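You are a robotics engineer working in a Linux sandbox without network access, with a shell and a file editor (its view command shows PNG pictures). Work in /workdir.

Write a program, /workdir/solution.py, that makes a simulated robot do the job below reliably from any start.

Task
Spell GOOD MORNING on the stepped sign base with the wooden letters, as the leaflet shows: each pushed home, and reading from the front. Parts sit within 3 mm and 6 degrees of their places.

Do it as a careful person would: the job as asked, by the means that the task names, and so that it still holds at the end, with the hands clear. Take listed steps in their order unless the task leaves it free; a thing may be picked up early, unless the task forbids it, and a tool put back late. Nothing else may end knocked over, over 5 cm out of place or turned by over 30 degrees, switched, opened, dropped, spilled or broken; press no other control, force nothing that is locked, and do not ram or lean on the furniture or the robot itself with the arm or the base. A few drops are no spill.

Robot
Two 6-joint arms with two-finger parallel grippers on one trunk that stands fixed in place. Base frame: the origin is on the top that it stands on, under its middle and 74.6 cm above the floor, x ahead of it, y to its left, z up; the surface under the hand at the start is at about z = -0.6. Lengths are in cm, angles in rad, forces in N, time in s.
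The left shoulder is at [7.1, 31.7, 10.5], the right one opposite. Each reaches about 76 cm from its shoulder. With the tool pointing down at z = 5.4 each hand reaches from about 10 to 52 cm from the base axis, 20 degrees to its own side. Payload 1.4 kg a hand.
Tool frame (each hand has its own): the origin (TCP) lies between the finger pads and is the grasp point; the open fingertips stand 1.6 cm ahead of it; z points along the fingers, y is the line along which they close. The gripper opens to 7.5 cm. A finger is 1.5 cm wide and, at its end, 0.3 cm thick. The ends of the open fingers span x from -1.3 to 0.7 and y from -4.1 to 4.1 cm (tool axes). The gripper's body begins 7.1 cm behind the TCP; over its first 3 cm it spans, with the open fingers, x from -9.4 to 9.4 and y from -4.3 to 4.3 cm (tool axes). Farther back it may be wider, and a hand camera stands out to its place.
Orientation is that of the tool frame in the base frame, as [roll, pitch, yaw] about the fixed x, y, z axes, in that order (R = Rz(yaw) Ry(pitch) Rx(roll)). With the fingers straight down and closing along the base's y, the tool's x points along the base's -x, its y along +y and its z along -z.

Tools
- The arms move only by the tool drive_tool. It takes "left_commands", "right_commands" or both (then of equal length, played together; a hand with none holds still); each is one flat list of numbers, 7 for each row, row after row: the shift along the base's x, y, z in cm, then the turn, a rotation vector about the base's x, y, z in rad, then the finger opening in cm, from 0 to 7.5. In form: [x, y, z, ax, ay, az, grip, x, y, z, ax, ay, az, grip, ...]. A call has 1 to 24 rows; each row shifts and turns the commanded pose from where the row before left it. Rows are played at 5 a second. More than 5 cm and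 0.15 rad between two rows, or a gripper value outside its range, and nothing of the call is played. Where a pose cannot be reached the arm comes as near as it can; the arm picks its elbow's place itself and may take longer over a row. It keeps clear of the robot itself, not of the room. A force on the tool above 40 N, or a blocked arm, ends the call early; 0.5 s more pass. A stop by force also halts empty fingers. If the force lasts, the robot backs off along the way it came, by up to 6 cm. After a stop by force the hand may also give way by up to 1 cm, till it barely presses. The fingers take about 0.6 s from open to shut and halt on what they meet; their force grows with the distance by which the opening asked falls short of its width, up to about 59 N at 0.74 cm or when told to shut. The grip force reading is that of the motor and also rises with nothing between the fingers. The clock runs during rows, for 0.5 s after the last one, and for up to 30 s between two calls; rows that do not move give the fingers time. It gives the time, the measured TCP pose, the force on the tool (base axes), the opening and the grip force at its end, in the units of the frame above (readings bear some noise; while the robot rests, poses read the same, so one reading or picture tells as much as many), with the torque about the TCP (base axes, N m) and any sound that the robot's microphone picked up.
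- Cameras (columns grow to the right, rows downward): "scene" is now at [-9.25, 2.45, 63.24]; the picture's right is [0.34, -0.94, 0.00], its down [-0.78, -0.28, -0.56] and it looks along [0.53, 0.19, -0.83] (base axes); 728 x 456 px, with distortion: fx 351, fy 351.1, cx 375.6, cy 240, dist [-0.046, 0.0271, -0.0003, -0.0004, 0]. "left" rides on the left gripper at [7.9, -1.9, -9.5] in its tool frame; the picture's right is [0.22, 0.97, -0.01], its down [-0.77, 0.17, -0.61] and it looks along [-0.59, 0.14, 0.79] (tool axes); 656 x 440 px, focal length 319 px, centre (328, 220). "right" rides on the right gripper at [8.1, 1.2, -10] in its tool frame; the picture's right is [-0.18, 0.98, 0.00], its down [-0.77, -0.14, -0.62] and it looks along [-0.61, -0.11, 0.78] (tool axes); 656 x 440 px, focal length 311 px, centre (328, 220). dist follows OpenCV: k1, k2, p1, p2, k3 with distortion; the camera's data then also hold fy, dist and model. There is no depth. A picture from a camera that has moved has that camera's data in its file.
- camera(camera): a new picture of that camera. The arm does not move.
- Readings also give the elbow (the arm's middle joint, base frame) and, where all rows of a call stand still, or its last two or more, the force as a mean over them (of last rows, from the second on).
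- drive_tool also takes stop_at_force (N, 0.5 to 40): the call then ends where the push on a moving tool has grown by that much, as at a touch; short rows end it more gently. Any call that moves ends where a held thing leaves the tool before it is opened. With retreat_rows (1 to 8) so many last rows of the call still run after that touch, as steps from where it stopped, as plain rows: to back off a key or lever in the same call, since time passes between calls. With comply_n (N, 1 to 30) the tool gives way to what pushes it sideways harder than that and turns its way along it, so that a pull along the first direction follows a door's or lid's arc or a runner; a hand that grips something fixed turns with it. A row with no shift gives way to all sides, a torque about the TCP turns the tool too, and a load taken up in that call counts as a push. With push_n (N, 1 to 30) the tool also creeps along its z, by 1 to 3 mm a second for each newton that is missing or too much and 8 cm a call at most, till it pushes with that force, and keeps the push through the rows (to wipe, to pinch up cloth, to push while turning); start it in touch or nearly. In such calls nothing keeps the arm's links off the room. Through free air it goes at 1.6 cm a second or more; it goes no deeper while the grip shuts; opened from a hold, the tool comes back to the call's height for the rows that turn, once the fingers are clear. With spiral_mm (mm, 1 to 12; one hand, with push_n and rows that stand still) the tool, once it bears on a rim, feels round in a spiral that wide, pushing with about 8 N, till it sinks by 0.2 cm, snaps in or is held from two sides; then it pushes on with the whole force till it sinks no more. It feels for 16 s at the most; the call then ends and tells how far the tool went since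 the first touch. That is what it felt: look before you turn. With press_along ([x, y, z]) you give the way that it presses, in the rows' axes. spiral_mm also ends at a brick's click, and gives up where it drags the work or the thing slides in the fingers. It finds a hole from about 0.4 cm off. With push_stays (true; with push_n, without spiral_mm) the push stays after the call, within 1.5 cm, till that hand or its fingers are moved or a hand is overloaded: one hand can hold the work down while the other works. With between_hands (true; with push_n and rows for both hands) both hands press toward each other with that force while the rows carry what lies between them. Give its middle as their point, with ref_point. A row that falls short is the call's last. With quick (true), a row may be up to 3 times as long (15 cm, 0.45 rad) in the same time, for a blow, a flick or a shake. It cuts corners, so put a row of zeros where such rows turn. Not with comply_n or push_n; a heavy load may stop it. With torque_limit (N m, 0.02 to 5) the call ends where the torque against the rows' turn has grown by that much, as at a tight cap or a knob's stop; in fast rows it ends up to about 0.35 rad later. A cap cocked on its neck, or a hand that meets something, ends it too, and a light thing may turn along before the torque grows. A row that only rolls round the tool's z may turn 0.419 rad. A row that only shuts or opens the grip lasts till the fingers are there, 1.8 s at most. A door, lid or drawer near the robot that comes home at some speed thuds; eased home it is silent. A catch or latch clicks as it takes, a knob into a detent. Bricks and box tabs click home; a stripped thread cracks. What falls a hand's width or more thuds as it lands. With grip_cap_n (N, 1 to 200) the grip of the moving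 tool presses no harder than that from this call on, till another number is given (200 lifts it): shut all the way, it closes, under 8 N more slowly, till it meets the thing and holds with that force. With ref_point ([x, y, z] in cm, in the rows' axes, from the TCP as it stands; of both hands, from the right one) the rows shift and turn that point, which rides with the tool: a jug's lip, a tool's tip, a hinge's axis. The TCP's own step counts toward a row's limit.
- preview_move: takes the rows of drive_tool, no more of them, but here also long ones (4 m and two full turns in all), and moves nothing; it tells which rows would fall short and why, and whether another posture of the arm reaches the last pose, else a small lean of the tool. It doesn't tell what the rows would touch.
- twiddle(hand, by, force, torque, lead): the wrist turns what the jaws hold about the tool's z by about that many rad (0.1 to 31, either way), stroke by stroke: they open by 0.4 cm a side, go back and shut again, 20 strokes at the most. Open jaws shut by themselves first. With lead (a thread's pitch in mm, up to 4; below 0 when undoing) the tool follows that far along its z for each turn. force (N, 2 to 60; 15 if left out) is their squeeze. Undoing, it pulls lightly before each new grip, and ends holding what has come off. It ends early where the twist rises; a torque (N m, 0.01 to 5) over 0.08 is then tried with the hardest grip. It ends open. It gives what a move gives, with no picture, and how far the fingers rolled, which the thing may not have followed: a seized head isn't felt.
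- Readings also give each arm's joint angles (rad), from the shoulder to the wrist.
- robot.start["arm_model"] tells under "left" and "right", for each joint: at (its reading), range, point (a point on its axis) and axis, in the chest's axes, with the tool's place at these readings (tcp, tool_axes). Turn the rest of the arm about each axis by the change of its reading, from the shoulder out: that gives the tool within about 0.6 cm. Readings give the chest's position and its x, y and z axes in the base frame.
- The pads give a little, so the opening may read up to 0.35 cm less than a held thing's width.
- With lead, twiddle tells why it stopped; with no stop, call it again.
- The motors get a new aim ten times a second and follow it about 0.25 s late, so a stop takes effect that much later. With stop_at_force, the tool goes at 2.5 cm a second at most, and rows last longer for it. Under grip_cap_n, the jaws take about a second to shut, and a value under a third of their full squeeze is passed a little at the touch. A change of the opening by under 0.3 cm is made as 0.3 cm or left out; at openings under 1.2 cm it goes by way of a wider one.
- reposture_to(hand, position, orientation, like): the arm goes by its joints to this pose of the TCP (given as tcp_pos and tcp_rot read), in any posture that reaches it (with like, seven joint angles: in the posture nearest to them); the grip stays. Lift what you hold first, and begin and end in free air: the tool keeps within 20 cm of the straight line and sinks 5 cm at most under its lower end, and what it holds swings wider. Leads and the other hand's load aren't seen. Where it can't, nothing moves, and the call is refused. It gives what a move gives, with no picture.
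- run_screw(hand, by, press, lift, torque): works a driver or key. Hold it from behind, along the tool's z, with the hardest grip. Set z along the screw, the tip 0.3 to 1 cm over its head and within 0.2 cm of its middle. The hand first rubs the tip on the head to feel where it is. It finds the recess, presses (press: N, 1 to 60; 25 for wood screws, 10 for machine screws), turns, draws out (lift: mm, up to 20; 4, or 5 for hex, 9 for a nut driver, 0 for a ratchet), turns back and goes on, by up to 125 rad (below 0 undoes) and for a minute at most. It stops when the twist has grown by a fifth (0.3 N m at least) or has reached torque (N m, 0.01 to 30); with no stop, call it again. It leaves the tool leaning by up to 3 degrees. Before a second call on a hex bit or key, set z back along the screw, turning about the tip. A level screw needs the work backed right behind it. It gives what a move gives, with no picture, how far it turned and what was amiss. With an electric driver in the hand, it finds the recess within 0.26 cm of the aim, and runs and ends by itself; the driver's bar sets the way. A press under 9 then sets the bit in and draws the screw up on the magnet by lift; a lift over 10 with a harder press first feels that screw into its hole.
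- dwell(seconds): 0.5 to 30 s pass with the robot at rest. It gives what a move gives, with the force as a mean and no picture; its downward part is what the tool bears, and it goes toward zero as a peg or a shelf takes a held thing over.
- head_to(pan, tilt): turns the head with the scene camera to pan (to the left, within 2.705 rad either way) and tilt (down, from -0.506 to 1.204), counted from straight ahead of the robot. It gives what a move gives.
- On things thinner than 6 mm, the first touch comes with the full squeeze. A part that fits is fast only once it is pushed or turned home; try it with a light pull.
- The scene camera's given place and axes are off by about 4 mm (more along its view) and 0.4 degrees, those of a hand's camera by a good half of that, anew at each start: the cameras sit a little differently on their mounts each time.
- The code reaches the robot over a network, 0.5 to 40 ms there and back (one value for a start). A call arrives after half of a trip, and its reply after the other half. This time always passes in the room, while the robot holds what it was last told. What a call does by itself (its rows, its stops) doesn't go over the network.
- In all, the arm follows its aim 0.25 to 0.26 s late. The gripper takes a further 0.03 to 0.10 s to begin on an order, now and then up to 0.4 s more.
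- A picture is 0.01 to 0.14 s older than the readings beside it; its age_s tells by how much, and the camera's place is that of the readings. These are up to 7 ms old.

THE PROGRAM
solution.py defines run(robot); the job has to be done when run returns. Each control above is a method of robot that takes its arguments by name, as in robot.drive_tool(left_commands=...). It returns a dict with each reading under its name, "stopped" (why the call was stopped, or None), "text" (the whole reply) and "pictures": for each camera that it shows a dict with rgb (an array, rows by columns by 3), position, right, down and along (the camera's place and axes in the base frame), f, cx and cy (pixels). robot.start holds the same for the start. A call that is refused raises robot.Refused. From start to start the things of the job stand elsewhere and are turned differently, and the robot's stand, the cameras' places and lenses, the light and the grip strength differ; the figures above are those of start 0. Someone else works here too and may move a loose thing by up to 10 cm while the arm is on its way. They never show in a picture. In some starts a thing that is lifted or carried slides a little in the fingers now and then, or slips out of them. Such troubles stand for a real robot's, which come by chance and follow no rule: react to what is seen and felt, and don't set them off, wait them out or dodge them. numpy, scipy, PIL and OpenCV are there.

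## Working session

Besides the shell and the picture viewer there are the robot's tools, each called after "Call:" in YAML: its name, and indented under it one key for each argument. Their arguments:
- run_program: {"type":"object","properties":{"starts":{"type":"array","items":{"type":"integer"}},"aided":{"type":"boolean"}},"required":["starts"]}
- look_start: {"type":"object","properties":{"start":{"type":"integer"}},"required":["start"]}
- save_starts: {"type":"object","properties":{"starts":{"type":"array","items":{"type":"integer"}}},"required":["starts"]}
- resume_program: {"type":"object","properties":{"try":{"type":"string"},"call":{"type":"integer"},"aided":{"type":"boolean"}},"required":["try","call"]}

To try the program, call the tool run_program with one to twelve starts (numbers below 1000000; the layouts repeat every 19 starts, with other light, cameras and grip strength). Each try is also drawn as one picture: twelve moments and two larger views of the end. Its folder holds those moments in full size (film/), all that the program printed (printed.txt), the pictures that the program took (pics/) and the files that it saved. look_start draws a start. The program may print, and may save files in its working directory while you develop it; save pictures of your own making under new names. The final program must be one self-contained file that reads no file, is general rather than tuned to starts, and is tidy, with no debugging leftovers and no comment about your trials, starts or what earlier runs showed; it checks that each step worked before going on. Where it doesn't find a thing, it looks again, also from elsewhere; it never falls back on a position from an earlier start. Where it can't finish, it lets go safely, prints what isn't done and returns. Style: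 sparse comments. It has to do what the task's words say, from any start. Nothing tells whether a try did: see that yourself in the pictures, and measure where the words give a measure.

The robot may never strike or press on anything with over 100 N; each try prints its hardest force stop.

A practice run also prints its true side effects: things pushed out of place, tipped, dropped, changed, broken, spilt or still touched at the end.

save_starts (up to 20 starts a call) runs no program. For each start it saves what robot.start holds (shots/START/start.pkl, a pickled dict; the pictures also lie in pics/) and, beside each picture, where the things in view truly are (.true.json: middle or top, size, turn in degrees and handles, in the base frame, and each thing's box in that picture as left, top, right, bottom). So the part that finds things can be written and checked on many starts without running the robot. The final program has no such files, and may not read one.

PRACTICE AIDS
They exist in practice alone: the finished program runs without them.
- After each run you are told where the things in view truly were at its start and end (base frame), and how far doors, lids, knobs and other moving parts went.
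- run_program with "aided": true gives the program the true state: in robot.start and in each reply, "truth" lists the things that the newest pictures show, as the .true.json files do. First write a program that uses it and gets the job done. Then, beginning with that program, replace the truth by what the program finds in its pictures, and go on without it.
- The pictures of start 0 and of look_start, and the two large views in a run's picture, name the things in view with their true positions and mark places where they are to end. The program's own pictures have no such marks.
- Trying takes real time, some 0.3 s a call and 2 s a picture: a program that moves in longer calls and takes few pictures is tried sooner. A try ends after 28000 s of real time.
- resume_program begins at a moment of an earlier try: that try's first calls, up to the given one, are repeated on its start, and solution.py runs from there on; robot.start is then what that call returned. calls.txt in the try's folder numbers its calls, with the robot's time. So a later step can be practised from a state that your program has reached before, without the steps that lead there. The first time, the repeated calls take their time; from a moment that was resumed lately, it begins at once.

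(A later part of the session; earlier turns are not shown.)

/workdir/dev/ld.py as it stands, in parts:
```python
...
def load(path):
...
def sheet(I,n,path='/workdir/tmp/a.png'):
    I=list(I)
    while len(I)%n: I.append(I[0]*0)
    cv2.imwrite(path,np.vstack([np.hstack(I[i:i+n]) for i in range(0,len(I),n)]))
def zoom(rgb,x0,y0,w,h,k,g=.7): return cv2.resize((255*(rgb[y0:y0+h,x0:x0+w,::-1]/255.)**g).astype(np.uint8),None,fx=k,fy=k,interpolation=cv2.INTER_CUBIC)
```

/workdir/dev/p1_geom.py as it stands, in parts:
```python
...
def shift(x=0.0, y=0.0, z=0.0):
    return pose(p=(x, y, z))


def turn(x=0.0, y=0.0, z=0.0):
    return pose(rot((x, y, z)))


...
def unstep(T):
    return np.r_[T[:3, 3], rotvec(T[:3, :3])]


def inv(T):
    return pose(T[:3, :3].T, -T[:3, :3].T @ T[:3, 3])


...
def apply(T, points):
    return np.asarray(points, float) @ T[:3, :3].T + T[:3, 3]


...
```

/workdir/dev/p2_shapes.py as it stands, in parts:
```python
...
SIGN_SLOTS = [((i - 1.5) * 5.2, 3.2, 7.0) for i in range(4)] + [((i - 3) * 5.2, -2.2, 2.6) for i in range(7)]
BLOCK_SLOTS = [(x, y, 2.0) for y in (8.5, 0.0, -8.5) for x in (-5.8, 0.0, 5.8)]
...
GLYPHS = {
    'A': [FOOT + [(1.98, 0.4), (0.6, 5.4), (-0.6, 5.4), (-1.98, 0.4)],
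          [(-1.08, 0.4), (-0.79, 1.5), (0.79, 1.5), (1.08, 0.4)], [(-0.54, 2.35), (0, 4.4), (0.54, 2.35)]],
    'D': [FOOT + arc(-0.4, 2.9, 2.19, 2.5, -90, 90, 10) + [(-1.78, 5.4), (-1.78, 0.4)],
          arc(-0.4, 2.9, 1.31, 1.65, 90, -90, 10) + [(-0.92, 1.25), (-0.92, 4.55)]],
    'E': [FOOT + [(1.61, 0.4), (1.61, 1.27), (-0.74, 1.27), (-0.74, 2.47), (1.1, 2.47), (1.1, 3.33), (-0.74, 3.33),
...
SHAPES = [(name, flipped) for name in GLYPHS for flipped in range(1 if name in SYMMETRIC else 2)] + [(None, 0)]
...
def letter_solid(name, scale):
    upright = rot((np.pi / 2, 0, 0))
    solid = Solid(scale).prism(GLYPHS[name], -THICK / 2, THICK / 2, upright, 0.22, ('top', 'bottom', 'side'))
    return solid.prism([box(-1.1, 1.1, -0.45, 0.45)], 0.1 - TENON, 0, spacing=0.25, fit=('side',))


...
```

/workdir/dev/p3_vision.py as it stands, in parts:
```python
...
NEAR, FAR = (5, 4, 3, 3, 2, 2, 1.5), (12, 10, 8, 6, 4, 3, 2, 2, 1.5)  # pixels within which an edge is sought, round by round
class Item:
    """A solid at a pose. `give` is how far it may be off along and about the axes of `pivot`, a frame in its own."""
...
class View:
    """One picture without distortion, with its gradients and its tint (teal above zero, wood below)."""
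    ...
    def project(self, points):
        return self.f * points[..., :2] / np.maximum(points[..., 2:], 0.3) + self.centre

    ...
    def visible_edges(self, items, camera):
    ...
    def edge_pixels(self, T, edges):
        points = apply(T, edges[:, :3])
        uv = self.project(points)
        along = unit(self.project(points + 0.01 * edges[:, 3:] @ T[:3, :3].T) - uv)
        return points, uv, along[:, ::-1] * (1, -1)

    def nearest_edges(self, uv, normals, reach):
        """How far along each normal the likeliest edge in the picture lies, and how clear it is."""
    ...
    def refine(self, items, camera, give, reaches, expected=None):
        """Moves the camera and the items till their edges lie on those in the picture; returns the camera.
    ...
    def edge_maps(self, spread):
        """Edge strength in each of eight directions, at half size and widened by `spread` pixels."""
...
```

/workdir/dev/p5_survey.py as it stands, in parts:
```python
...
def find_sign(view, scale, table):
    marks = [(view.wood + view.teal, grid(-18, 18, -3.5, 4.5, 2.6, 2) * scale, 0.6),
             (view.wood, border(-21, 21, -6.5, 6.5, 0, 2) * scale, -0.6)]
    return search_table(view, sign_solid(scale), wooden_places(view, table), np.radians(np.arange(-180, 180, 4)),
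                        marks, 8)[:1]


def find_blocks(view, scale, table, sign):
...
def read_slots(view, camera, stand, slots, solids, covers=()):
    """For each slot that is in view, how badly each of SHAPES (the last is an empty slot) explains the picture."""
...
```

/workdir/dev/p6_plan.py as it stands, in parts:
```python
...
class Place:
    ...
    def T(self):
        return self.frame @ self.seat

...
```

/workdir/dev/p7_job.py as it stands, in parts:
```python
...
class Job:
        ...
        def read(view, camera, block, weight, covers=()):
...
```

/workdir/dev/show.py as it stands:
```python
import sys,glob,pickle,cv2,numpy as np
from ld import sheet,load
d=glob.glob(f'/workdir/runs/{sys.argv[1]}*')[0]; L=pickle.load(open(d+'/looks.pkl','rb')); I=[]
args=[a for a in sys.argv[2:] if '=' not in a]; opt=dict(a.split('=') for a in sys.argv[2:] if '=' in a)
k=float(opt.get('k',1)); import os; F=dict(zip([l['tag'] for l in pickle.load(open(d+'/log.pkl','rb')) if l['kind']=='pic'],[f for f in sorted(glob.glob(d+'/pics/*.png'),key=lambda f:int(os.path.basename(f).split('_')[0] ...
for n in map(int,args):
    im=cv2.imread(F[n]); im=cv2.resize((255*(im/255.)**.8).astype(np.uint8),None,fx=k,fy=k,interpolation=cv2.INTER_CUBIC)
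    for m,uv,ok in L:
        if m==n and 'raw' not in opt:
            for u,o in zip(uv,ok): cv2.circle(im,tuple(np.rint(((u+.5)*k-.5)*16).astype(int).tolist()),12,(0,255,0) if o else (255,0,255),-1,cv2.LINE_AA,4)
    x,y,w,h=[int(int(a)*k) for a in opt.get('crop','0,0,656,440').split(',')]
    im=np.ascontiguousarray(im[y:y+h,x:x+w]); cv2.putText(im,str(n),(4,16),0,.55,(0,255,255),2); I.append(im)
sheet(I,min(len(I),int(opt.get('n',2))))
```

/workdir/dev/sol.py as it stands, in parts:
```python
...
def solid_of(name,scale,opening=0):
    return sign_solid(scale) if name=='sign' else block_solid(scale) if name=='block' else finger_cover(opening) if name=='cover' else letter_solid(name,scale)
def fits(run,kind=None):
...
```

View /workdir/tmp/a.png

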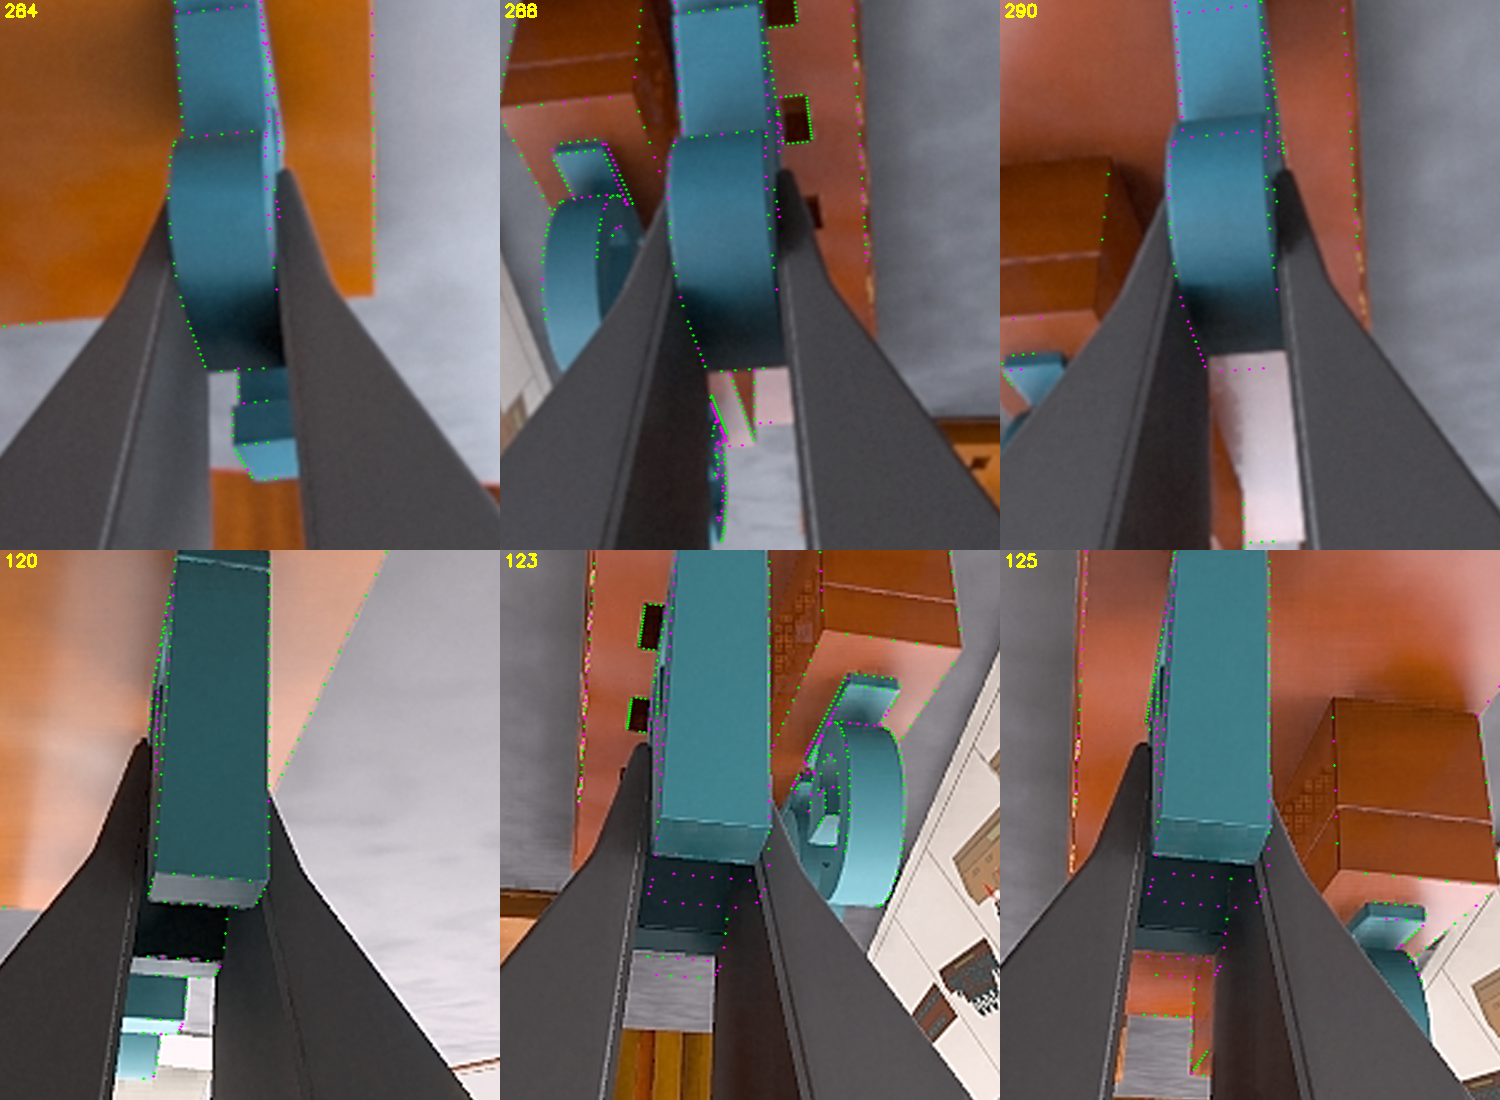

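```bash
cd /workdir/dev && cat > t12.py <<'E'
from sol import *
import sys
np.set_printoptions(precision=3,suppress=True,linewidth=200)
def cross(v,its,cam,mount):
    it=its[-1]; e=v.visible_edges(its,cam)[-1]
    _,uv,n=v.edge_pixels(it.T,e); er,cl=v.nearest_edges(uv,n,2)
    c=np.abs((e[:,3:]@(mount@it.T)[:3,:3].T)[:,1])>.9
    m=np.minimum(2*cl,1)*np.exp(-(er/1.2)**2)
    return m[c].mean(),c.sum(),m[~c].mean()
for run in sys.argv[1:]:
  print(run)
  for f,v,its in fits(run):
    if not its[-1].rides or its[-1].name=='cover': continue
    if f['n']>300 and '39' in run or f['n']>140 and '42' in run: break
    its=its[-2:]; mount=f['mount']; hold=mount@its[-1].T
    a=cross(v,its,f['camera'],mount)
    it=Item(its[-1].solid,its[-1].T,(.5,.01,.5,.002,.15,.002),inv(hold),True)
    v.refine([its[0],it],f['camera'],np.zeros((6,6)),NEAR)
    print(f['n'],its[-1].name,'fresh' if its[-1].give.any() else '     ','cross %.2f %d long %.2f'%a,'-> %.2f %d %.2f'%cross(v,[its[0],it],f['camera'],mount),unstep(mount@it.T@inv(hold))[[0,2,4]],'tenon',unstep(shift(z=1.3)@inv(hold)@mount@it.T@shift(z=-1.3))[[0,2]])
E
python t12.py 010_start39 010_start42
```

```text
010_start39
21 G fresh cross 0.30 20 long 0.50 -> 0.33 20 0.49 [ 0.09  -0.082 -0.046] tenon [0.144 0.041]
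24 G       cross 0.65 20 long 0.58 -> 0.74 20 0.69 [ 0.051 -0.083  0.007] tenon [-0.122  0.053]
26 G       cross 0.74 20 long 0.60 -> 0.85 20 0.70 [ 0.08  -0.097 -0.016] tenon [-0.024  0.053]
33 G       cross 0.71 20 long 0.56 -> 0.67 20 0.67 [ 0.047 -0.085  0.008] tenon [-0.127  0.056]
51 G fresh cross 0.80 34 long 0.73 -> 0.80 34 0.72 [ 0.009 -0.011 -0.003] tenon [-0.006  0.011]
55 G       cross 0.78 34 long 0.74 -> 0.78 34 0.79 [-0.032  0.058  0.004] tenon [-0.012 -0.058]
57 G       cross 0.81 34 long 0.69 -> 0.80 34 0.77 [-0.031  0.061  0.006] tenon [-0.001 -0.061]
72 O fresh cross 0.83 20 long 0.82 -> 0.85 20 0.82 [ 0.053 -0.047 -0.013] tenon [-0.017  0.041]
76 O       cross 0.85 20 long 0.77 -> 0.85 20 0.77 [ 0.027 -0.028 -0.01 ] tenon [-0.028  0.025]
78 O       cross 0.87 20 long 0.72 -> 0.83 20 0.74 [-0.012 -0.016  0.006] tenon [0.025 0.017]
85 O       cross 0.38 20 long 0.68 -> 0.40 20 0.68 [ 0.044 -0.031 -0.026] tenon [-0.1    0.029]
97 O fresh cross 0.48 19 long 0.82 -> 0.50 19 0.82 [ 0.022 -0.032 -0.006] tenon [-0.009  0.03 ]
101 O       cross 0.51 19 long 0.69 -> 0.84 20 0.75 [ 0.18   0.02  -0.062] tenon [-0.164 -0.025]
103 O       cross 0.52 19 long 0.73 -> 0.93 20 0.77 [ 0.163  0.023 -0.055] tenon [-0.144 -0.029]
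110 O       cross 0.23 19 long 0.69 -> 0.52 20 0.76 [ 0.192  0.011 -0.071] tenon [-0.203 -0.012]
117 O       cross 0.22 19 long 0.71 -> 0.55 20 0.76 [ 0.225  0.005 -0.093] tenon [-0.287  0.001]
124 O       cross 0.10 19 long 0.68 -> 0.43 20 0.72 [ 0.178  0.01  -0.06 ] tenon [-0.156 -0.015]
128 O       cross 0.24 19 long 0.63 -> 0.41 20 0.67 [ 0.171  0.022 -0.058] tenon [-0.151 -0.028]
138 D fresh cross 0.65 25 long 0.83 -> 0.65 25 0.83 [-0.021  0.039  0.002] tenon [ 0.02  -0.031]
142 D       cross 0.66 25 long 0.70 -> 0.76 25 0.71 [-0.035 -0.038  0.011] tenon [-0.04   0.046]
144 D       cross 0.41 25 long 0.67 -> 0.66 25 0.72 [-0.064 -0.013  0.005] tenon [0.027 0.031]
162 M fresh cross 0.89 23 long 0.73 -> 0.90 23 0.73 [-0.004  0.004  0.002] tenon [ 0.005 -0.002]
165 M       cross 0.82 23 long 0.72 -> 0.82 23 0.73 [ 0.016 -0.013  0.002] tenon [0.028 0.005]
167 M       cross 0.83 23 long 0.71 -> 0.82 24 0.71 [-0.018  0.016  0.   ] tenon [-0.021 -0.006]
187 M fresh cross 0.72 22 long 0.62 -> 0.72 22 0.63 [-0.01   0.011  0.002] tenon [ 0.001 -0.011]
191 M       cross 0.22 22 long 0.57 -> 0.50 22 0.55 [ 0.02  -0.219  0.022] tenon [-0.122  0.219]
193 M       cross 0.16 22 long 0.56 -> 0.59 22 0.48 [-0.08  -0.126  0.049] tenon [-0.147  0.129]
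200 M       cross 0.19 22 long 0.54 -> 0.48 22 0.48 [-0.035 -0.173  0.037] tenon [-0.14   0.174]
203 M       cross 0.15 22 long 0.55 -> 0.48 22 0.48 [-0.042 -0.162  0.038] tenon [-0.137  0.163]
205 M       cross 0.18 22 long 0.55 -> 0.53 22 0.49 [ 0.001 -0.194  0.023] tenon [-0.108  0.195]
212 M       cross 0.16 22 long 0.57 -> 0.56 22 0.50 [-0.006 -0.186  0.025] tenon [-0.108  0.186]
219 M       cross 0.15 22 long 0.56 -> 0.60 22 0.48 [-0.078 -0.131  0.049] tenon [-0.15   0.134]
226 M       cross 0.17 22 long 0.54 -> 0.59 22 0.50 [-0.074 -0.138  0.048] tenon [-0.152  0.141]
234 M       cross 0.16 22 long 0.52 -> 0.57 22 0.49 [-0.025 -0.226  0.043] tenon [-0.174  0.228]
236 M       cross 0.16 22 long 0.54 -> 0.55 22 0.51 [-0.01  -0.184  0.025] tenon [-0.108  0.185]
243 M       cross 0.16 22 long 0.56 -> 0.60 22 0.50 [-0.072 -0.143  0.048] tenon [-0.154  0.146]
260 O fresh cross 0.83 20 long 0.71 -> 0.80 20 0.71 [-0.042  0.008  0.032] tenon [-0.127  0.01 ]
263 O       cross 0.76 20 long 0.65 -> 0.76 20 0.67 [ 0.004 -0.039  0.023] tenon [-0.144  0.033]
265 O       cross 0.33 20 long 0.59 -> 0.35 20 0.61 [ 0.025 -0.032  0.014] tenon [-0.113  0.017]
284 R fresh cross 0.76 24 long 0.68 -> 0.82 24 0.68 [ 0.033 -0.026 -0.01 ] tenon [-0.014  0.018]
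288 R       cross 0.82 24 long 0.59 -> 0.87 25 0.73 [ 0.074 -0.078 -0.009] tenon [0.041 0.056]
290 R       cross 0.30 24 long 0.53 -> 0.36 25 0.61 [ 0.162 -0.147 -0.007] tenon [0.16  0.096]
297 R       cross 0.33 24 long 0.52 -> 0.30 25 0.60 [ 0.146 -0.13  -0.003] tenon [0.16  0.084]
010_start42
21 G fresh cross 0.71 20 long 0.67 -> 0.76 20 0.70 [ 0.022 -0.065 -0.019] tenon [0.047 0.033]
24 G       cross 0.35 20 long 0.51 -> 0.56 20 0.53 [ 0.096 -0.054 -0.025] tenon [ 0.034 -0.026]
26 G       cross 0.25 20 long 0.44 -> 0.37 21 0.50 [ 0.054  0.256 -0.055] tenon [ 0.446 -0.219]
33 G       cross 0.24 20 long 0.43 -> 0.43 20 0.50 [0.007 0.236 0.003] tenon [ 0.139 -0.177]
37 G       cross 0.23 20 long 0.47 -> 0.36 21 0.52 [ 0.067  0.066 -0.057] tenon [ 0.316 -0.088]
50 O fresh cross 0.87 20 long 0.80 -> 0.91 20 0.82 [ 0.056 -0.043 -0.029] tenon [-0.084  0.019]
53 O       cross 0.81 20 long 0.69 -> 0.89 20 0.68 [ 0.05  -0.038 -0.027] tenon [-0.08   0.016]
55 O       cross 0.83 20 long 0.73 -> 0.82 20 0.74 [-0.006 -0.     0.005] tenon [0.022 0.002]
72 O fresh cross 0.73 20 long 0.76 -> 0.80 20 0.79 [-0.002 -0.038  0.011] tenon [-0.066  0.037]
76 O       cross 0.78 20 long 0.72 -> 0.79 20 0.78 [-0.089  0.043  0.04 ] tenon [-0.111 -0.01 ]
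78 O       cross 0.80 20 long 0.70 -> 0.88 20 0.72 [-0.036 -0.014  0.024] tenon [-0.096  0.026]
95 D fresh cross 0.81 20 long 0.76 -> 0.87 20 0.75 [ 0.058 -0.019 -0.022] tenon [-0.06   0.012]
99 D       cross 0.83 20 long 0.63 -> 0.92 20 0.76 [ 0.11  -0.067 -0.034] tenon [-0.066  0.053]
101 D       cross 0.85 20 long 0.63 -> 0.91 20 0.71 [ 0.096 -0.069 -0.025] tenon [-0.032  0.056]
120 M fresh cross 0.92 24 long 0.78 -> 0.93 24 0.79 [ 0.008 -0.012 -0.001] tenon [-0.009  0.007]
123 M       cross 0.37 24 long 0.50 -> 0.63 25 0.60 [ 0.12   0.004 -0.035] tenon [ 0.069 -0.057]
125 M       cross 0.30 24 long 0.46 -> 0.60 25 0.56 [ 0.073 -0.026 -0.057] tenon [ 0.204 -0.007]
132 M       cross 0.21 24 long 0.47 -> 0.57 25 0.56 [ 0.042  0.056 -0.045] tenon [ 0.212 -0.069]
139 M       cross 0.19 24 long 0.50 -> 0.47 25 0.56 [ 0.035  0.1   -0.036] tenon [ 0.189 -0.106]
```

```bash
cd /workdir/dev && python show.py 010_start39 97 101 187 191 crop=230,50,160,300 k=2 n=4 && cp ../tmp/a.png ../tmp/b.png && python show.py 010_start42 21 24 26 123 crop=230,50,160,300 k=2 n=4 && python -c "
import cv2,numpy as np
cv2.imwrite('/workdir/tmp/a.png',np.vstack([cv2.imread('/workdir/tmp/b.png'),cv2.imread('/workdir/tmp/a.png')]))"
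```

```text
(no output)
```

View /workdir/tmp/a.png

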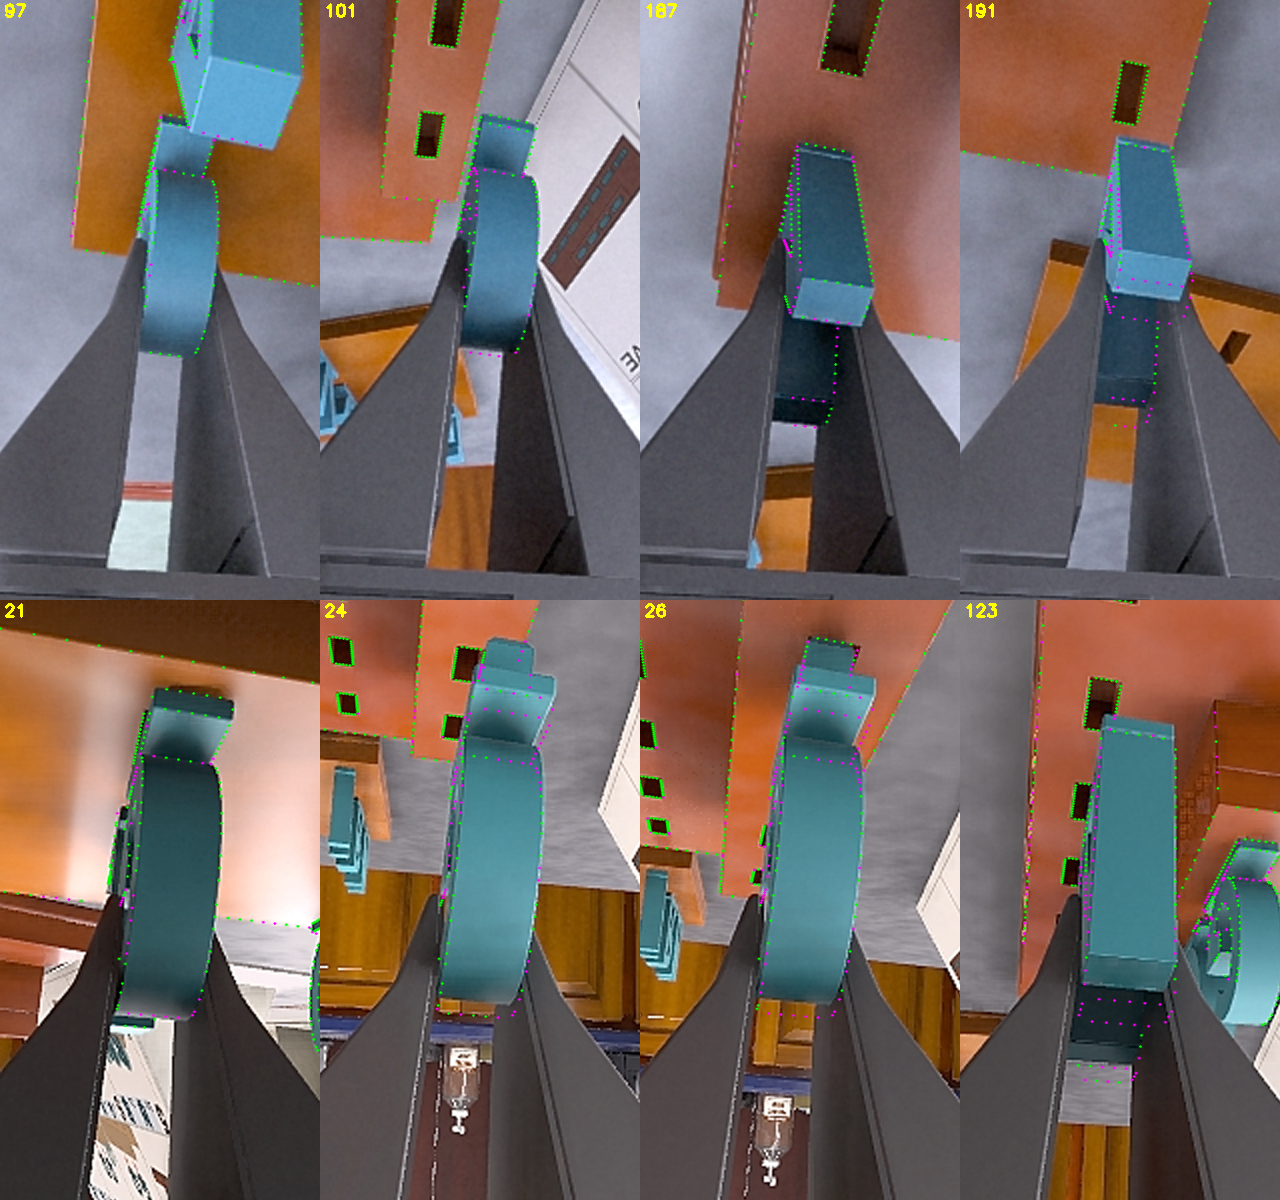

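```bash
cd /workdir/dev
cat > t12.py <<'E'
from sol import *
import sys
np.set_printoptions(precision=2,suppress=True,linewidth=200)
def score(v,its,cam,mount):
    it=its[-1]; e=v.visible_edges(its,cam)[-1]
    _,uv,n=v.edge_pixels(it.T,e); er,cl=v.nearest_edges(uv,n,2)
    c=np.abs((e[:,3:]@(mount@it.T)[:3,:3].T)[:,1])>.9
    m=np.minimum(2*cl,1)*np.exp(-(er/1.2)**2)
    return (m[c].mean()+m[~c].mean())/2
def search(v,its,cam,mount):
    it=its[-1]; hold=mount@it.T; e=v.visible_edges(its,cam)[-1]
    _,uv,n=v.edge_pixels(it.T,e)
    c=np.abs((e[:,3:]@hold[:3,:3].T)[:,1])>.9
    w=np.where(c,.5/c.sum(),.5/(~c).sum())
    bins=np.rint(np.arctan2(n[:,1],n[:,0])*8/np.pi).astype(int)%8
    maps=np.sqrt(np.array(v.edge_maps(3)))+.5*cv2.dilate(v.teal,np.ones((5,5)))[::2,::2]
    sh=np.array([(x,0,z) for x in np.arange(-1.2,1.21,.08) for z in np.arange(-1.2,1.61,.08)]);found=[]
    for p in np.arange(-.36,.37,.03):
        P=apply(inv(mount),apply(turn(y=p)@hold,e[:,:3])+sh[:,None])
        at=(np.clip(v.project(P)+1,0,v.size-1)/2).astype(int)
        s=maps[bins,at[...,1],at[...,0]]@w
        i=s.argmax(); found.append((s[i],shift(*sh[i])@turn(y=p)))
    res=[]
    for s,M in sorted(found,key=lambda f:-f[0])[:6]:
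        h=M@hold; q=Item(it.solid,inv(mount)@h,(.3,.02,.3,.003,.1,.003),inv(h),True)
        v.refine([its[0],q],cam,np.zeros((6,6)),(3,2,2,1.5,1.5))
        res.append((score(v,[its[0],q],cam,mount),q))
    return sorted(res,key=lambda r:-r[0])
I=[]
for run in sys.argv[1:]:
  print(run);D=[]
  for f,v,its in fits(run):
    if not its[-1].rides or its[-1].name=='cover': continue
    if f['n']>320 and '39' in run or f['n']>150 and '42' in run: break
    its=its[-2:]; mount=f['mount']; hold=mount@its[-1].T
    s0=score(v,its,f['camera'],mount); t=time.time(); res=search(v,its,f['camera'],mount); s1,it=res[0]
    ten=lambda it:unstep(shift(z=1.3)@inv(hold)@mount@it.T@shift(z=-1.3))[[0,2,4]]
    if s1-s0>.15:
        print(f['n'],its[-1].name,'F' if its[-1].give.any() else ' ','%.2f -> %.2f'%(s0,s1),unstep(mount@it.T@inv(hold))[[0,2,4]],'tenon',ten(it),'others',*['%.2f:%.2f'%(s,ten(i)[0]) for s,i in res[1:4]])
    else: D.append(np.r_[s1-s0,ten(it)])
  print(len(D),'quiet; mean',np.mean(D,0),'sd',np.std(D,0),'max',np.abs(D).max(0),time.time()-t)
E
python t12.py 010_start39 010_start42 010_start40 010_start41
```

```text
010_start39
101 O   0.60 -> 0.80 [ 0.17  0.03 -0.06] tenon [-0.17 -0.03  0.06] others 0.80:-0.17 0.80:-0.17 0.80:-0.16
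103 O   0.62 -> 0.86 [ 0.12  0.06 -0.04] tenon [-0.14 -0.07  0.04] others 0.86:-0.14 0.86:-0.15 0.86:-0.15
110 O   0.46 -> 0.66 [ 0.3  -0.02 -0.15] tenon [-0.5   0.06  0.15] others 0.65:-0.49 0.65:-0.51 0.63:-0.48
117 O   0.47 -> 0.67 [ 0.27 -0.01 -0.12] tenon [-0.39  0.03  0.12] others 0.66:-0.37 0.66:-0.35 0.66:-0.42
124 O   0.39 -> 0.60 [ 0.22 -0.   -0.09] tenon [-0.26  0.01  0.09] others 0.59:-0.19 0.59:-1.40 0.59:-0.22
128 O   0.43 -> 0.58 [ 0.26  0.01 -0.14] tenon [-0.5   0.03  0.14] others 0.58:-0.49 0.55:-0.14 0.54:-0.15
144 D   0.54 -> 0.71 [-0.1   0.03  0.01] tenon [ 0.04 -0.    0.01] others 0.71:0.04 0.70:0.04 0.70:0.12
191 M   0.39 -> 0.80 [ 0.03  0.56 -0.05] tenon [ 0.19 -0.55 -0.05] others 0.80:0.19 0.80:0.20 0.79:0.18
193 M   0.36 -> 0.79 [ 0.03  0.56 -0.05] tenon [ 0.18 -0.55 -0.05] others 0.79:0.17 0.79:0.18 0.77:0.20
200 M   0.36 -> 0.78 [ 0.03  0.56 -0.05] tenon [ 0.18 -0.56 -0.05] others 0.77:0.18 0.77:0.18 0.76:0.22
203 M   0.35 -> 0.74 [ 0.02  0.57 -0.04] tenon [ 0.18 -0.56 -0.04] others 0.74:0.18 0.74:0.18 0.68:0.24
205 M   0.36 -> 0.76 [ 0.02  0.56 -0.04] tenon [ 0.19 -0.56 -0.04] others 0.76:0.18 0.76:0.19 0.72:0.24
212 M   0.36 -> 0.80 [ 0.03  0.56 -0.05] tenon [ 0.19 -0.55 -0.05] others 0.79:0.19 0.79:0.18 0.70:0.25
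219 M   0.35 -> 0.80 [ 0.03  0.56 -0.04] tenon [ 0.18 -0.55 -0.04] others 0.80:0.18 0.79:0.17 0.77:0.17
226 M   0.36 -> 0.78 [ 0.03  0.56 -0.05] tenon [ 0.18 -0.55 -0.05] others 0.77:0.18 0.76:0.17 0.76:0.19
234 M   0.34 -> 0.77 [ 0.06  0.5  -0.05] tenon [ 0.18 -0.49 -0.05] others 0.77:0.17 0.76:0.16 0.75:0.25
236 M   0.35 -> 0.81 [ 0.02  0.57 -0.05] tenon [ 0.2  -0.56 -0.05] others 0.80:0.18 0.80:0.18 0.79:0.19
243 M   0.36 -> 0.79 [ 0.03  0.56 -0.04] tenon [ 0.18 -0.55 -0.04] others 0.79:0.18 0.78:0.17 0.78:0.20
290 R   0.41 -> 0.81 [0.24 0.07 0.02] tenon [ 0.32 -0.14 -0.02] others 0.81:0.31 0.81:0.31 0.81:0.31
297 R   0.42 -> 0.81 [0.24 0.07 0.02] tenon [ 0.31 -0.14 -0.02] others 0.81:0.31 0.81:0.32 0.80:0.31
304 R   0.41 -> 0.81 [0.24 0.07 0.02] tenon [ 0.32 -0.14 -0.02] others 0.81:0.32 0.81:0.32 0.81:0.32
311 R   0.42 -> 0.81 [0.24 0.07 0.02] tenon [ 0.31 -0.14 -0.02] others 0.81:0.32 0.81:0.32 0.81:0.31
318 R   0.40 -> 0.82 [0.24 0.07 0.02] tenon [ 0.32 -0.14 -0.02] others 0.82:0.32 0.82:0.32 0.82:0.31
23 quiet; mean [ 0.03 -0.06  0.02  0.01] sd [0.03 0.14 0.03 0.03] max [0.11 0.56 0.06 0.12] 0.30993199348449707
010_start42
24 G   0.43 -> 0.74 [0.31 0.05 0.04] tenon [-0.43 -0.24  0.04] others 0.74:-0.36 0.73:-0.43 0.72:-0.41
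26 G   0.35 -> 0.74 [0.33 0.05 0.03] tenon [-0.36 -0.25  0.03] others 0.72:-0.28 0.72:-0.31 0.72:-0.33
33 G   0.33 -> 0.72 [0.32 0.06 0.04] tenon [-0.4  -0.25  0.04] others 0.71:-0.14 0.71:-0.24 0.70:-0.27
37 G   0.35 -> 0.67 [ 0.37  0.02 -0.02] tenon [-0.14 -0.26 -0.02] others 0.66:-0.21 0.66:-0.19 0.64:-0.09
123 M   0.43 -> 0.80 [ 0.25  0.37 -0.07] tenon [ 0.31 -0.43 -0.07] others 0.80:0.31 0.78:0.31 0.63:0.71
125 M   0.38 -> 0.78 [ 0.24  0.39 -0.07] tenon [ 0.31 -0.45 -0.07] others 0.77:0.31 0.69:0.63 0.66:0.45
132 M   0.34 -> 0.79 [ 0.24  0.38 -0.07] tenon [ 0.31 -0.44 -0.07] others 0.78:0.31 0.71:0.41 0.64:0.61
139 M   0.35 -> 0.80 [ 0.23  0.41 -0.07] tenon [ 0.32 -0.46 -0.07] others 0.80:0.32 0.65:0.52 0.63:0.72
146 M   0.32 -> 0.79 [ 0.22  0.41 -0.07] tenon [ 0.32 -0.46 -0.07] others 0.78:0.32 0.66:0.45 0.63:0.69
11 quiet; mean [ 0.05 -0.07  0.03  0.03] sd [0.03 0.05 0.02 0.02] max [0.13 0.13 0.06 0.05] 0.3221611976623535
010_start40
72 O F 0.31 -> 0.48 [-0.06 -0.18 -0.06] tenon [ 0.27  0.19 -0.06] others 0.48:0.25 0.48:0.15 0.47:0.10
76 O   0.38 -> 0.73 [-0.12 -0.1  -0.01] tenon [ 0.08  0.15 -0.01] others 0.72:0.03 0.72:0.13 0.71:0.15
78 O   0.42 -> 0.76 [-0.14 -0.11  0.02] tenon [-0.03  0.18  0.02] others 0.75:-0.03 0.75:-0.01 0.73:0.07
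162 R   0.52 -> 0.67 [ 0.06 -0.12  0.02] tenon [-0.21  0.08  0.02] others 0.64:-0.22 0.63:-0.23 0.63:-0.22
32 quiet; mean [ 0.04 -0.01  0.03  0.  ] sd [0.04 0.21 0.04 0.07] max [0.13 0.81 0.13 0.32] 0.3069632053375244
010_start41
127 M   0.66 -> 0.82 [ 0.1  -0.09  0.  ] tenon [-0.15  0.04  0.  ] others 0.82:-0.15 0.73:-0.11 0.65:0.44
134 M   0.68 -> 0.83 [ 0.11 -0.11  0.  ] tenon [-0.16  0.05  0.  ] others 0.83:-0.16 0.71:-0.77 0.67:0.44
199 R   0.42 -> 0.58 [ 0.06 -0.01  0.03] tenon [-0.22 -0.02  0.03] others 0.58:-0.23 0.58:-0.23 0.56:1.26
206 R   0.38 -> 0.54 [-0.1  -0.71 -0.28] tenon [ 1.3   0.9  -0.28] others 0.53:1.31 0.53:1.31 0.50:-0.30
44 quiet; mean [ 0.04 -0.    0.01 -0.  ] sd [0.03 0.1  0.05 0.02] max [0.12 0.3  0.13 0.07] 0.276287317276001
```

```bash
cd /workdir/dev && cat > t13.py <<'E'
import glob,re,numpy as np
np.set_printoptions(precision=2,suppress=True,linewidth=200)
for d in sorted(glob.glob('/workdir/runs/0[01]*/notes.txt')):
    t=open(d).read(); free=[];sur=[];stuck=[]
    for c in t.split(' CARRY ')[1:]:
        E=[(np.array(a.split(),float),float(b)) for a,b in re.findall(r'enter \[(.*?)\] lag (\S+)',c)]
        if not E: continue
        free.append(E[0][1])
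        hi=[(l,o) for o,l in E if o[2]>1.0]
        l,o=max(hi,key=lambda x:x[0])
        if l>.45 and len(E)<16: stuck.append('%d:%.2f@%.2f,%.2f,%.2f'%(len(E),l,*o[:3]))
    S=[np.array(a.split(),float) for a in re.findall(r'surprise \[(.*?)\]',t)]
    n=np.array([np.linalg.norm(s[:3]) for s in S])
    print(d.split('/')[3],'free lag %.2f..%.2f'%(min(free),max(free)),'surprises',[(int(i),round(float(n[i]),1)) for i in np.where(n>.6)[0]]);print('   ',*stuck)
E
python t13.py
```

```text
Traceback (most recent call last):
  File "/workdir/dev/t13.py", line 14, in <module>
    print(d.split('/')[3],'free lag %.2f..%.2f'%(min(free),max(free)),'surprises',[(int(i),round(float(n[i]),1)) for i in np.where(n>.6)[0]]);print('   ',*stuck)
                                                 ~~~^^^^^^
ValueError: min() iterable argument is empty
```

```bash
cd /workdir/dev && sed -i "s#0\[01\]\*/notes#0[01][908]*/notes#; s/    S=\[/    if not free: continue\n    S=[/" t13.py && python t13.py
```

```text
010_start39 free lag -0.47..0.32 surprises [(0, 1.2), (6, 0.6), (10, 0.7)]
   
010_start40 free lag -0.54..0.31 surprises [(0, 0.9), (2, 1.3), (7, 0.7)]
   
010_start41 free lag -0.57..0.39 surprises [(0, 1.0), (1, 2.1), (13, 0.6)]
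    14:1.05@0.06,0.17,1.44
010_start42 free lag -0.53..0.09 surprises [(0, 1.4), (2, 0.7), (6, 0.6), (11, 1.8)]
   
```

```bash
cd /workdir/dev && python - <<'E'
import glob,re,numpy as np
np.set_printoptions(precision=3,suppress=True,linewidth=200)
t=''.join(open(d).read() for d in sorted(glob.glob('/workdir/runs/010*/notes.txt')))
for k in ('seat','pushed','unloaded','hold'):
    S=np.array([np.array(a.split(),float) for a in re.findall(r'\] '+k+r' \[(.*?)\]',t)]); print(k,len(S),S.mean(0),S.std(0),np.abs(S).max(0))
E
grep -n "look\|CARRY" ../runs/010_start42/notes.txt | head -16 | cut -c1-130; grep -m1 scale ../runs/010_start42/notes.txt; tail -3 ../runs/010_start40/calls.txt; cat t7.py | head -30; cat t10.py
```

```text
seat 38 [-0.003  0.002  0.041 -0.     0.    -0.   ] [0.016 0.034 0.046 0.001 0.001 0.007] [0.062 0.146 0.148 0.003 0.003 0.02 ]
pushed 43 [ 0.     0.015 -0.002  0.001  0.001  0.001] [0.11  0.058 0.199 0.011 0.011 0.003] [0.35  0.176 0.553 0.025 0.03  0.008]
unloaded 40 [ 0.01   0.003  0.073  0.002  0.    -0.   ] [0.102 0.063 0.193 0.008 0.008 0.003] [0.377 0.155 0.693 0.016 0.019 0.008]
hold 40 [-0.     0.004 -0.034  0.001  0.    -0.   ] [0.093 0.04  0.179 0.006 0.006 0.005] [0.284 0.097 0.39  0.014 0.023 0.013]
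3:[9]   look r m 0.78 n 1629 surprise [ 0.301  1.259  0.589 -0.039 -0.001  0.014]
6:[11]   look r m 0.81 n 1706 surprise [-0.036  0.118  0.033 -0.003 -0.002 -0.002]
10:[15]   look l m 0.85 n 1605 surprise [ 0.047  0.069  0.698 -0.008  0.01  -0.065]
19:[15] CARRY G left w 1.3 axis [ 0.682  0.    -0.732] from 2 3 to 0 0 0
21:[17]   look l m 0.85 n 1031 surprise [-0.245 -0.047 -0.098  0.012 -0.007 -0.   ]
22:[19]   look l m 0.82 n 1114 surprise [-0.034  0.076 -0.04  -0.005 -0.    -0.003]
25:[21]   look l m 0.84 n 1040 surprise [-0.005  0.022  0.003  0.003  0.001  0.001] held 0.68 100 [ 0.029  0.025  0.018 -0.009 -0.
28:[24]   look l m 0.90 n 284 surprise [ 0.501 -0.316  0.149  0.005  0.013  0.001] held 0.47 108 [-0.  0.  0.  0. -0.  0.]
29:[26]   look l m 0.88 n 333 surprise [ 0.025 -0.081 -0.024 -0.     0.006  0.   ] held 0.41 108 [-0. -0.  0. -0.  0. -0.]
36:[33]   look l m 0.88 n 329 surprise [-0.066 -0.046 -0.019  0.001 -0.002  0.002] held 0.40 108 [-0.  0.  0. -0. -0.  0.]
40:[37]   look l m 0.91 n 313 surprise [-0.035 -0.041  0.02   0.001 -0.     0.   ] held 0.44 104 [-0. -0. -0. -0.  0.  0.]
42:[40]   look l m 0.92 n 340 surprise [ 0.051  0.022 -0.011 -0.002  0.001 -0.001]
45:[40] CARRY O right w 1.3 axis [-0.435  0.    -0.9  ] from 2 6 to 0 1 0
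48:[45]   look r m 0.85 n 457 surprise [ 1.523 -0.881  0.106  0.018  0.023 -0.001]
49:[47]   look r m 0.84 n 293 surprise [-0.016 -0.036  0.005 -0.008  0.004 -0.002]
53:[50]   look r m 0.86 n 184 surprise [ 0.014 -0.022 -0.02  -0.002  0.002 -0.   ] held 0.83 88 [-0.018 -0.013  0.008 -0.005  0.00
[7] scale 0.960 height -1.080 [array([ 37.843, -19.516,  -1.536]), array([ 28.043, -52.804,  -1.487]), array([34.723, 15.108, -1.125])]
292 464.8 s camera
293 470.3 s drive_tool
294 473.7 s drive_tool
from sol import *
import pickle,sys
np.set_printoptions(precision=2,suppress=True,linewidth=160)
W=pickle.load(open('/workdir/tmp/layouts.pkl','rb'))
W[2]['blocks'][1]=shift(26.5,51.5,-.55)@turn(z=np.radians(-106));W[4]['blocks'][1]=shift(27.9,-53.6,-.55)@turn(z=np.radians(-85))
class R: pass
def world(l):
    w=W[l]; r=R(); r.start=shot(l); arms=[Arm(r,s) for s in('left','right')]
    tb=Table(w['scale'],-.55,w['sign'],sorted(w['blocks'],key=lambda T:-T[1,3]),w['leaflet'])
    for b,occ in zip(tb.blocks,([0,1,2,3,4,6,8],[0,1,2,3,4,6,7])):
        for n in occ: tb.letters.append(Letter('N',tb.solids['N'],b.place(n)))
    return arms,tb
if __name__=='__main__':
  for l in range(19):
    arms,tb=world(l); t0=time.time()
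    def code(L,T):
        c=np.array([tb.grip_costs(a,L,T,L.grips()) for a in arms]).reshape(4,-1,2).min(1).T.ravel()
        return ''.join(ch.upper() if x<1.5+4*(i>3) else ch if x<19 else '' for i,(ch,x) in enumerate(zip('abcd',c))) or '--'
    out=[]
    for b in tb.blocks:
        out.append(' '.join(code(tb.letters_in(b).get(n) or tb.letters[0],b.place(n)) for n in range(9)))
    o=[]
    for n in range(11):
        nm='GOODMORNING'[n];L=Letter(nm,tb.solids[nm],tb.sign.place(n));tb.letters.append(L);o.append(code(L,L.place))
    if l in(2,4,6,8,11,14,15): print(l,out[0],'|',' '.join(o[:4]),'/',' '.join(o[4:]),'|',out[1],'%.1fs'%(time.time()-t0))
    if l==11:
        for n in range(3): print(arms[1].postures([shift(z=z)@tb.blocks[1].place(n).T@tb.letters[0].grips()[24].tool for z in(0,1.8,4.5,8)])[1:])
        t0=time.time();print(tb.viewpoint(arms,[tb.blocks[1].place(n).T for n in range(9)],[]),time.time()-t0)
from t7 import *
rng=np.random.default_rng(int(sys.argv[1]))
for l in range(19):
    arms,tb=world(l); t0=time.time()
    for L,n in zip(tb.letters,rng.permutation(list('ADEGGIMNNOOORV'))): L.name=str(n);L.solid=tb.solids[n];L.place=L.place.stand.place(L.place.number,int(rng.random()<.4))
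    j=Job.__new__(Job);j.arms=arms;j.table=tb;j.chosen={};j.choose(0);out=[];t1=time.time()
    try:
        while j.missing() and len(out)<40:
            L,a,g,p=j.next_carry(j.missing()[0]);L.place=p;out.append(f"{L.name}{a.side[0]}{'*' if g.width>1.6 else ''}{'SLR'[tb.stands.index(p.stand)]}{p.number}")
    except Trouble as e: out.append(str(e))
    print(l,len(out),'%.0f %.0f'%(t1-t0,time.time()-t1),' '.join(out))
```

```bash
cd /workdir/dev && cat > t14.py <<'E'
from sol import *
import re
np.set_printoptions(precision=2,suppress=True,linewidth=200)
f_=lambda n,fl:'.' if not n else n.lower() if fl else n
def show(c): return ' '.join('%s%02d/%02d'%(f_(*SHAPES[x.argmin()]),100*x.min(),100*np.sort(x)[1]) for x in c.values())
I=[]
for run in ['009_start38','009_start49','010_start39','010_start42']:
    d='/workdir/runs/'+run; P=load(d+'/log.pkl'); F=list(pickle.load(open(d+'/fits.pkl','rb')))
    st={}
    for f in F:
        for n,s,T,g,r in f['items']:
            if n in('sign','block'): st[n,round(T[1,3])]=T;scale=s
    sol={n:letter_solid(n,scale) for n in GLYPHS}
    v=View([p for p in P if p['cam']=='scene'][-1]); print(run)
    for (n,_),T in st.items():
        so=solid_of(n,scale); sl=[T@shift(*np.multiply(s,scale)) for s in (SIGN_SLOTS if n=='sign' else BLOCK_SLOTS)]
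        print('  scene',n,show(read_slots(v,v.camera,Item(so,T),sl,sol)))
        if n=='sign':
            u=v.project(apply(inv(v.camera),T[:3,3])).astype(int); I.append(zoom(v.rgb,u[0]-110,u[1]-60,220,110,3))
    it=find_sign(v,scale,T[2,3])[0]; print('  sign match %.2f'%it.match,'blocks',[round(b.match,2) for b in find_blocks(v,scale,T[2,3],it.T)])
    for k,(f,v,its) in zip(range(2),fits(run)):
        b=[i for i in its if i.name=='block'][0]
        print('  hand',show(read_slots(v,f['camera'],b,[b.T@shift(*np.multiply(s,scale)) for s in BLOCK_SLOTS],sol,[its[-1]])))
sheet(I,2)
E
python t14.py
```

```text
009_start38
  scene block N33/43 D28/36 G22/27 V34/61 r31/33 .01/73 O26/28 I28/47 .00/73
  scene block G35/38 A38/46 n27/33 M27/35 E35/42 .06/79 O26/29 .10/85 O23/24
  scene sign .00/70 .00/70 .00/70 .00/68 .00/72 .00/72 .00/72 .00/71 .00/72 .00/70 .00/71
  sign match 0.88 blocks [np.float64(0.58), np.float64(0.47)]
  hand N18/40 D14/31 G14/28 V17/56 r15/30 .03/72 O10/18 I08/43 .00/73
  hand G17/32 A11/43 n11/33 M14/26 E12/27 O14/17
009_start49
  scene block .04/70 g44/53 r40/44 .43/52 N54/66 .01/70 n43/49 .01/71 .00/69
  scene block .00/71 .00/72 .00/71 M40/45 .22/79 .00/73 .00/75 .00/75 .00/74
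  scene sign G39/45 O32/36 O29/34 .29/47 .00/72 .00/72 .00/72 .00/72 .00/72 .00/71 .00/71
  sign match 0.68 blocks [np.float64(0.64)]
  hand O27/39 g24/35 r30/44 V35/73 N35/60 .05/75 n22/36 G14/22 .00/74
  hand d21/35 A17/51 O21/31 M30/56 E25/43 O13/18 .02/78 I13/46
010_start39
  scene block .07/80 A29/39 .06/80 n32/35 E43/46 .08/82 .00/77 .05/81 e30/32
  scene block .00/72 .06/78 I28/54 V39/60 g30/38 .02/76 .00/75 .00/74 .00/74
  scene sign G26/33 O26/31 O24/30 D22/32 M29/37 O29/33 .03/76 .00/72 .00/72 .00/70 .00/71
  sign match 0.67 blocks [np.float64(0.78), np.float64(0.73)]
  hand O16/29 A14/56 d16/35 n20/49 E18/35 .02/73
  hand O41/54 n29/48 .28/74 O16/27 .19/91 N17/45
010_start42
  scene block N34/40 R38/45 n29/32 V41/57 G31/34 .03/78 .00/76 .00/77 .00/76
  scene block .00/68 A27/50 O28/38 .00/70 E34/43 .07/77 .00/72 .02/74 I32/54
  scene sign G27/31 O31/38 O29/34 D30/34 .00/71 .00/71 .00/71 .00/71 .00/71 .00/72 .00/72
  sign match 0.74 blocks [np.float64(0.76), np.float64(0.66)]
  hand R29/42 n20/26 V31/63 G25/30 .00/73 O15/18 d16/26
  hand N22/54 R26/44 n22/37 V28/68 G28/35 O12/20 d16/30 .00/75
```

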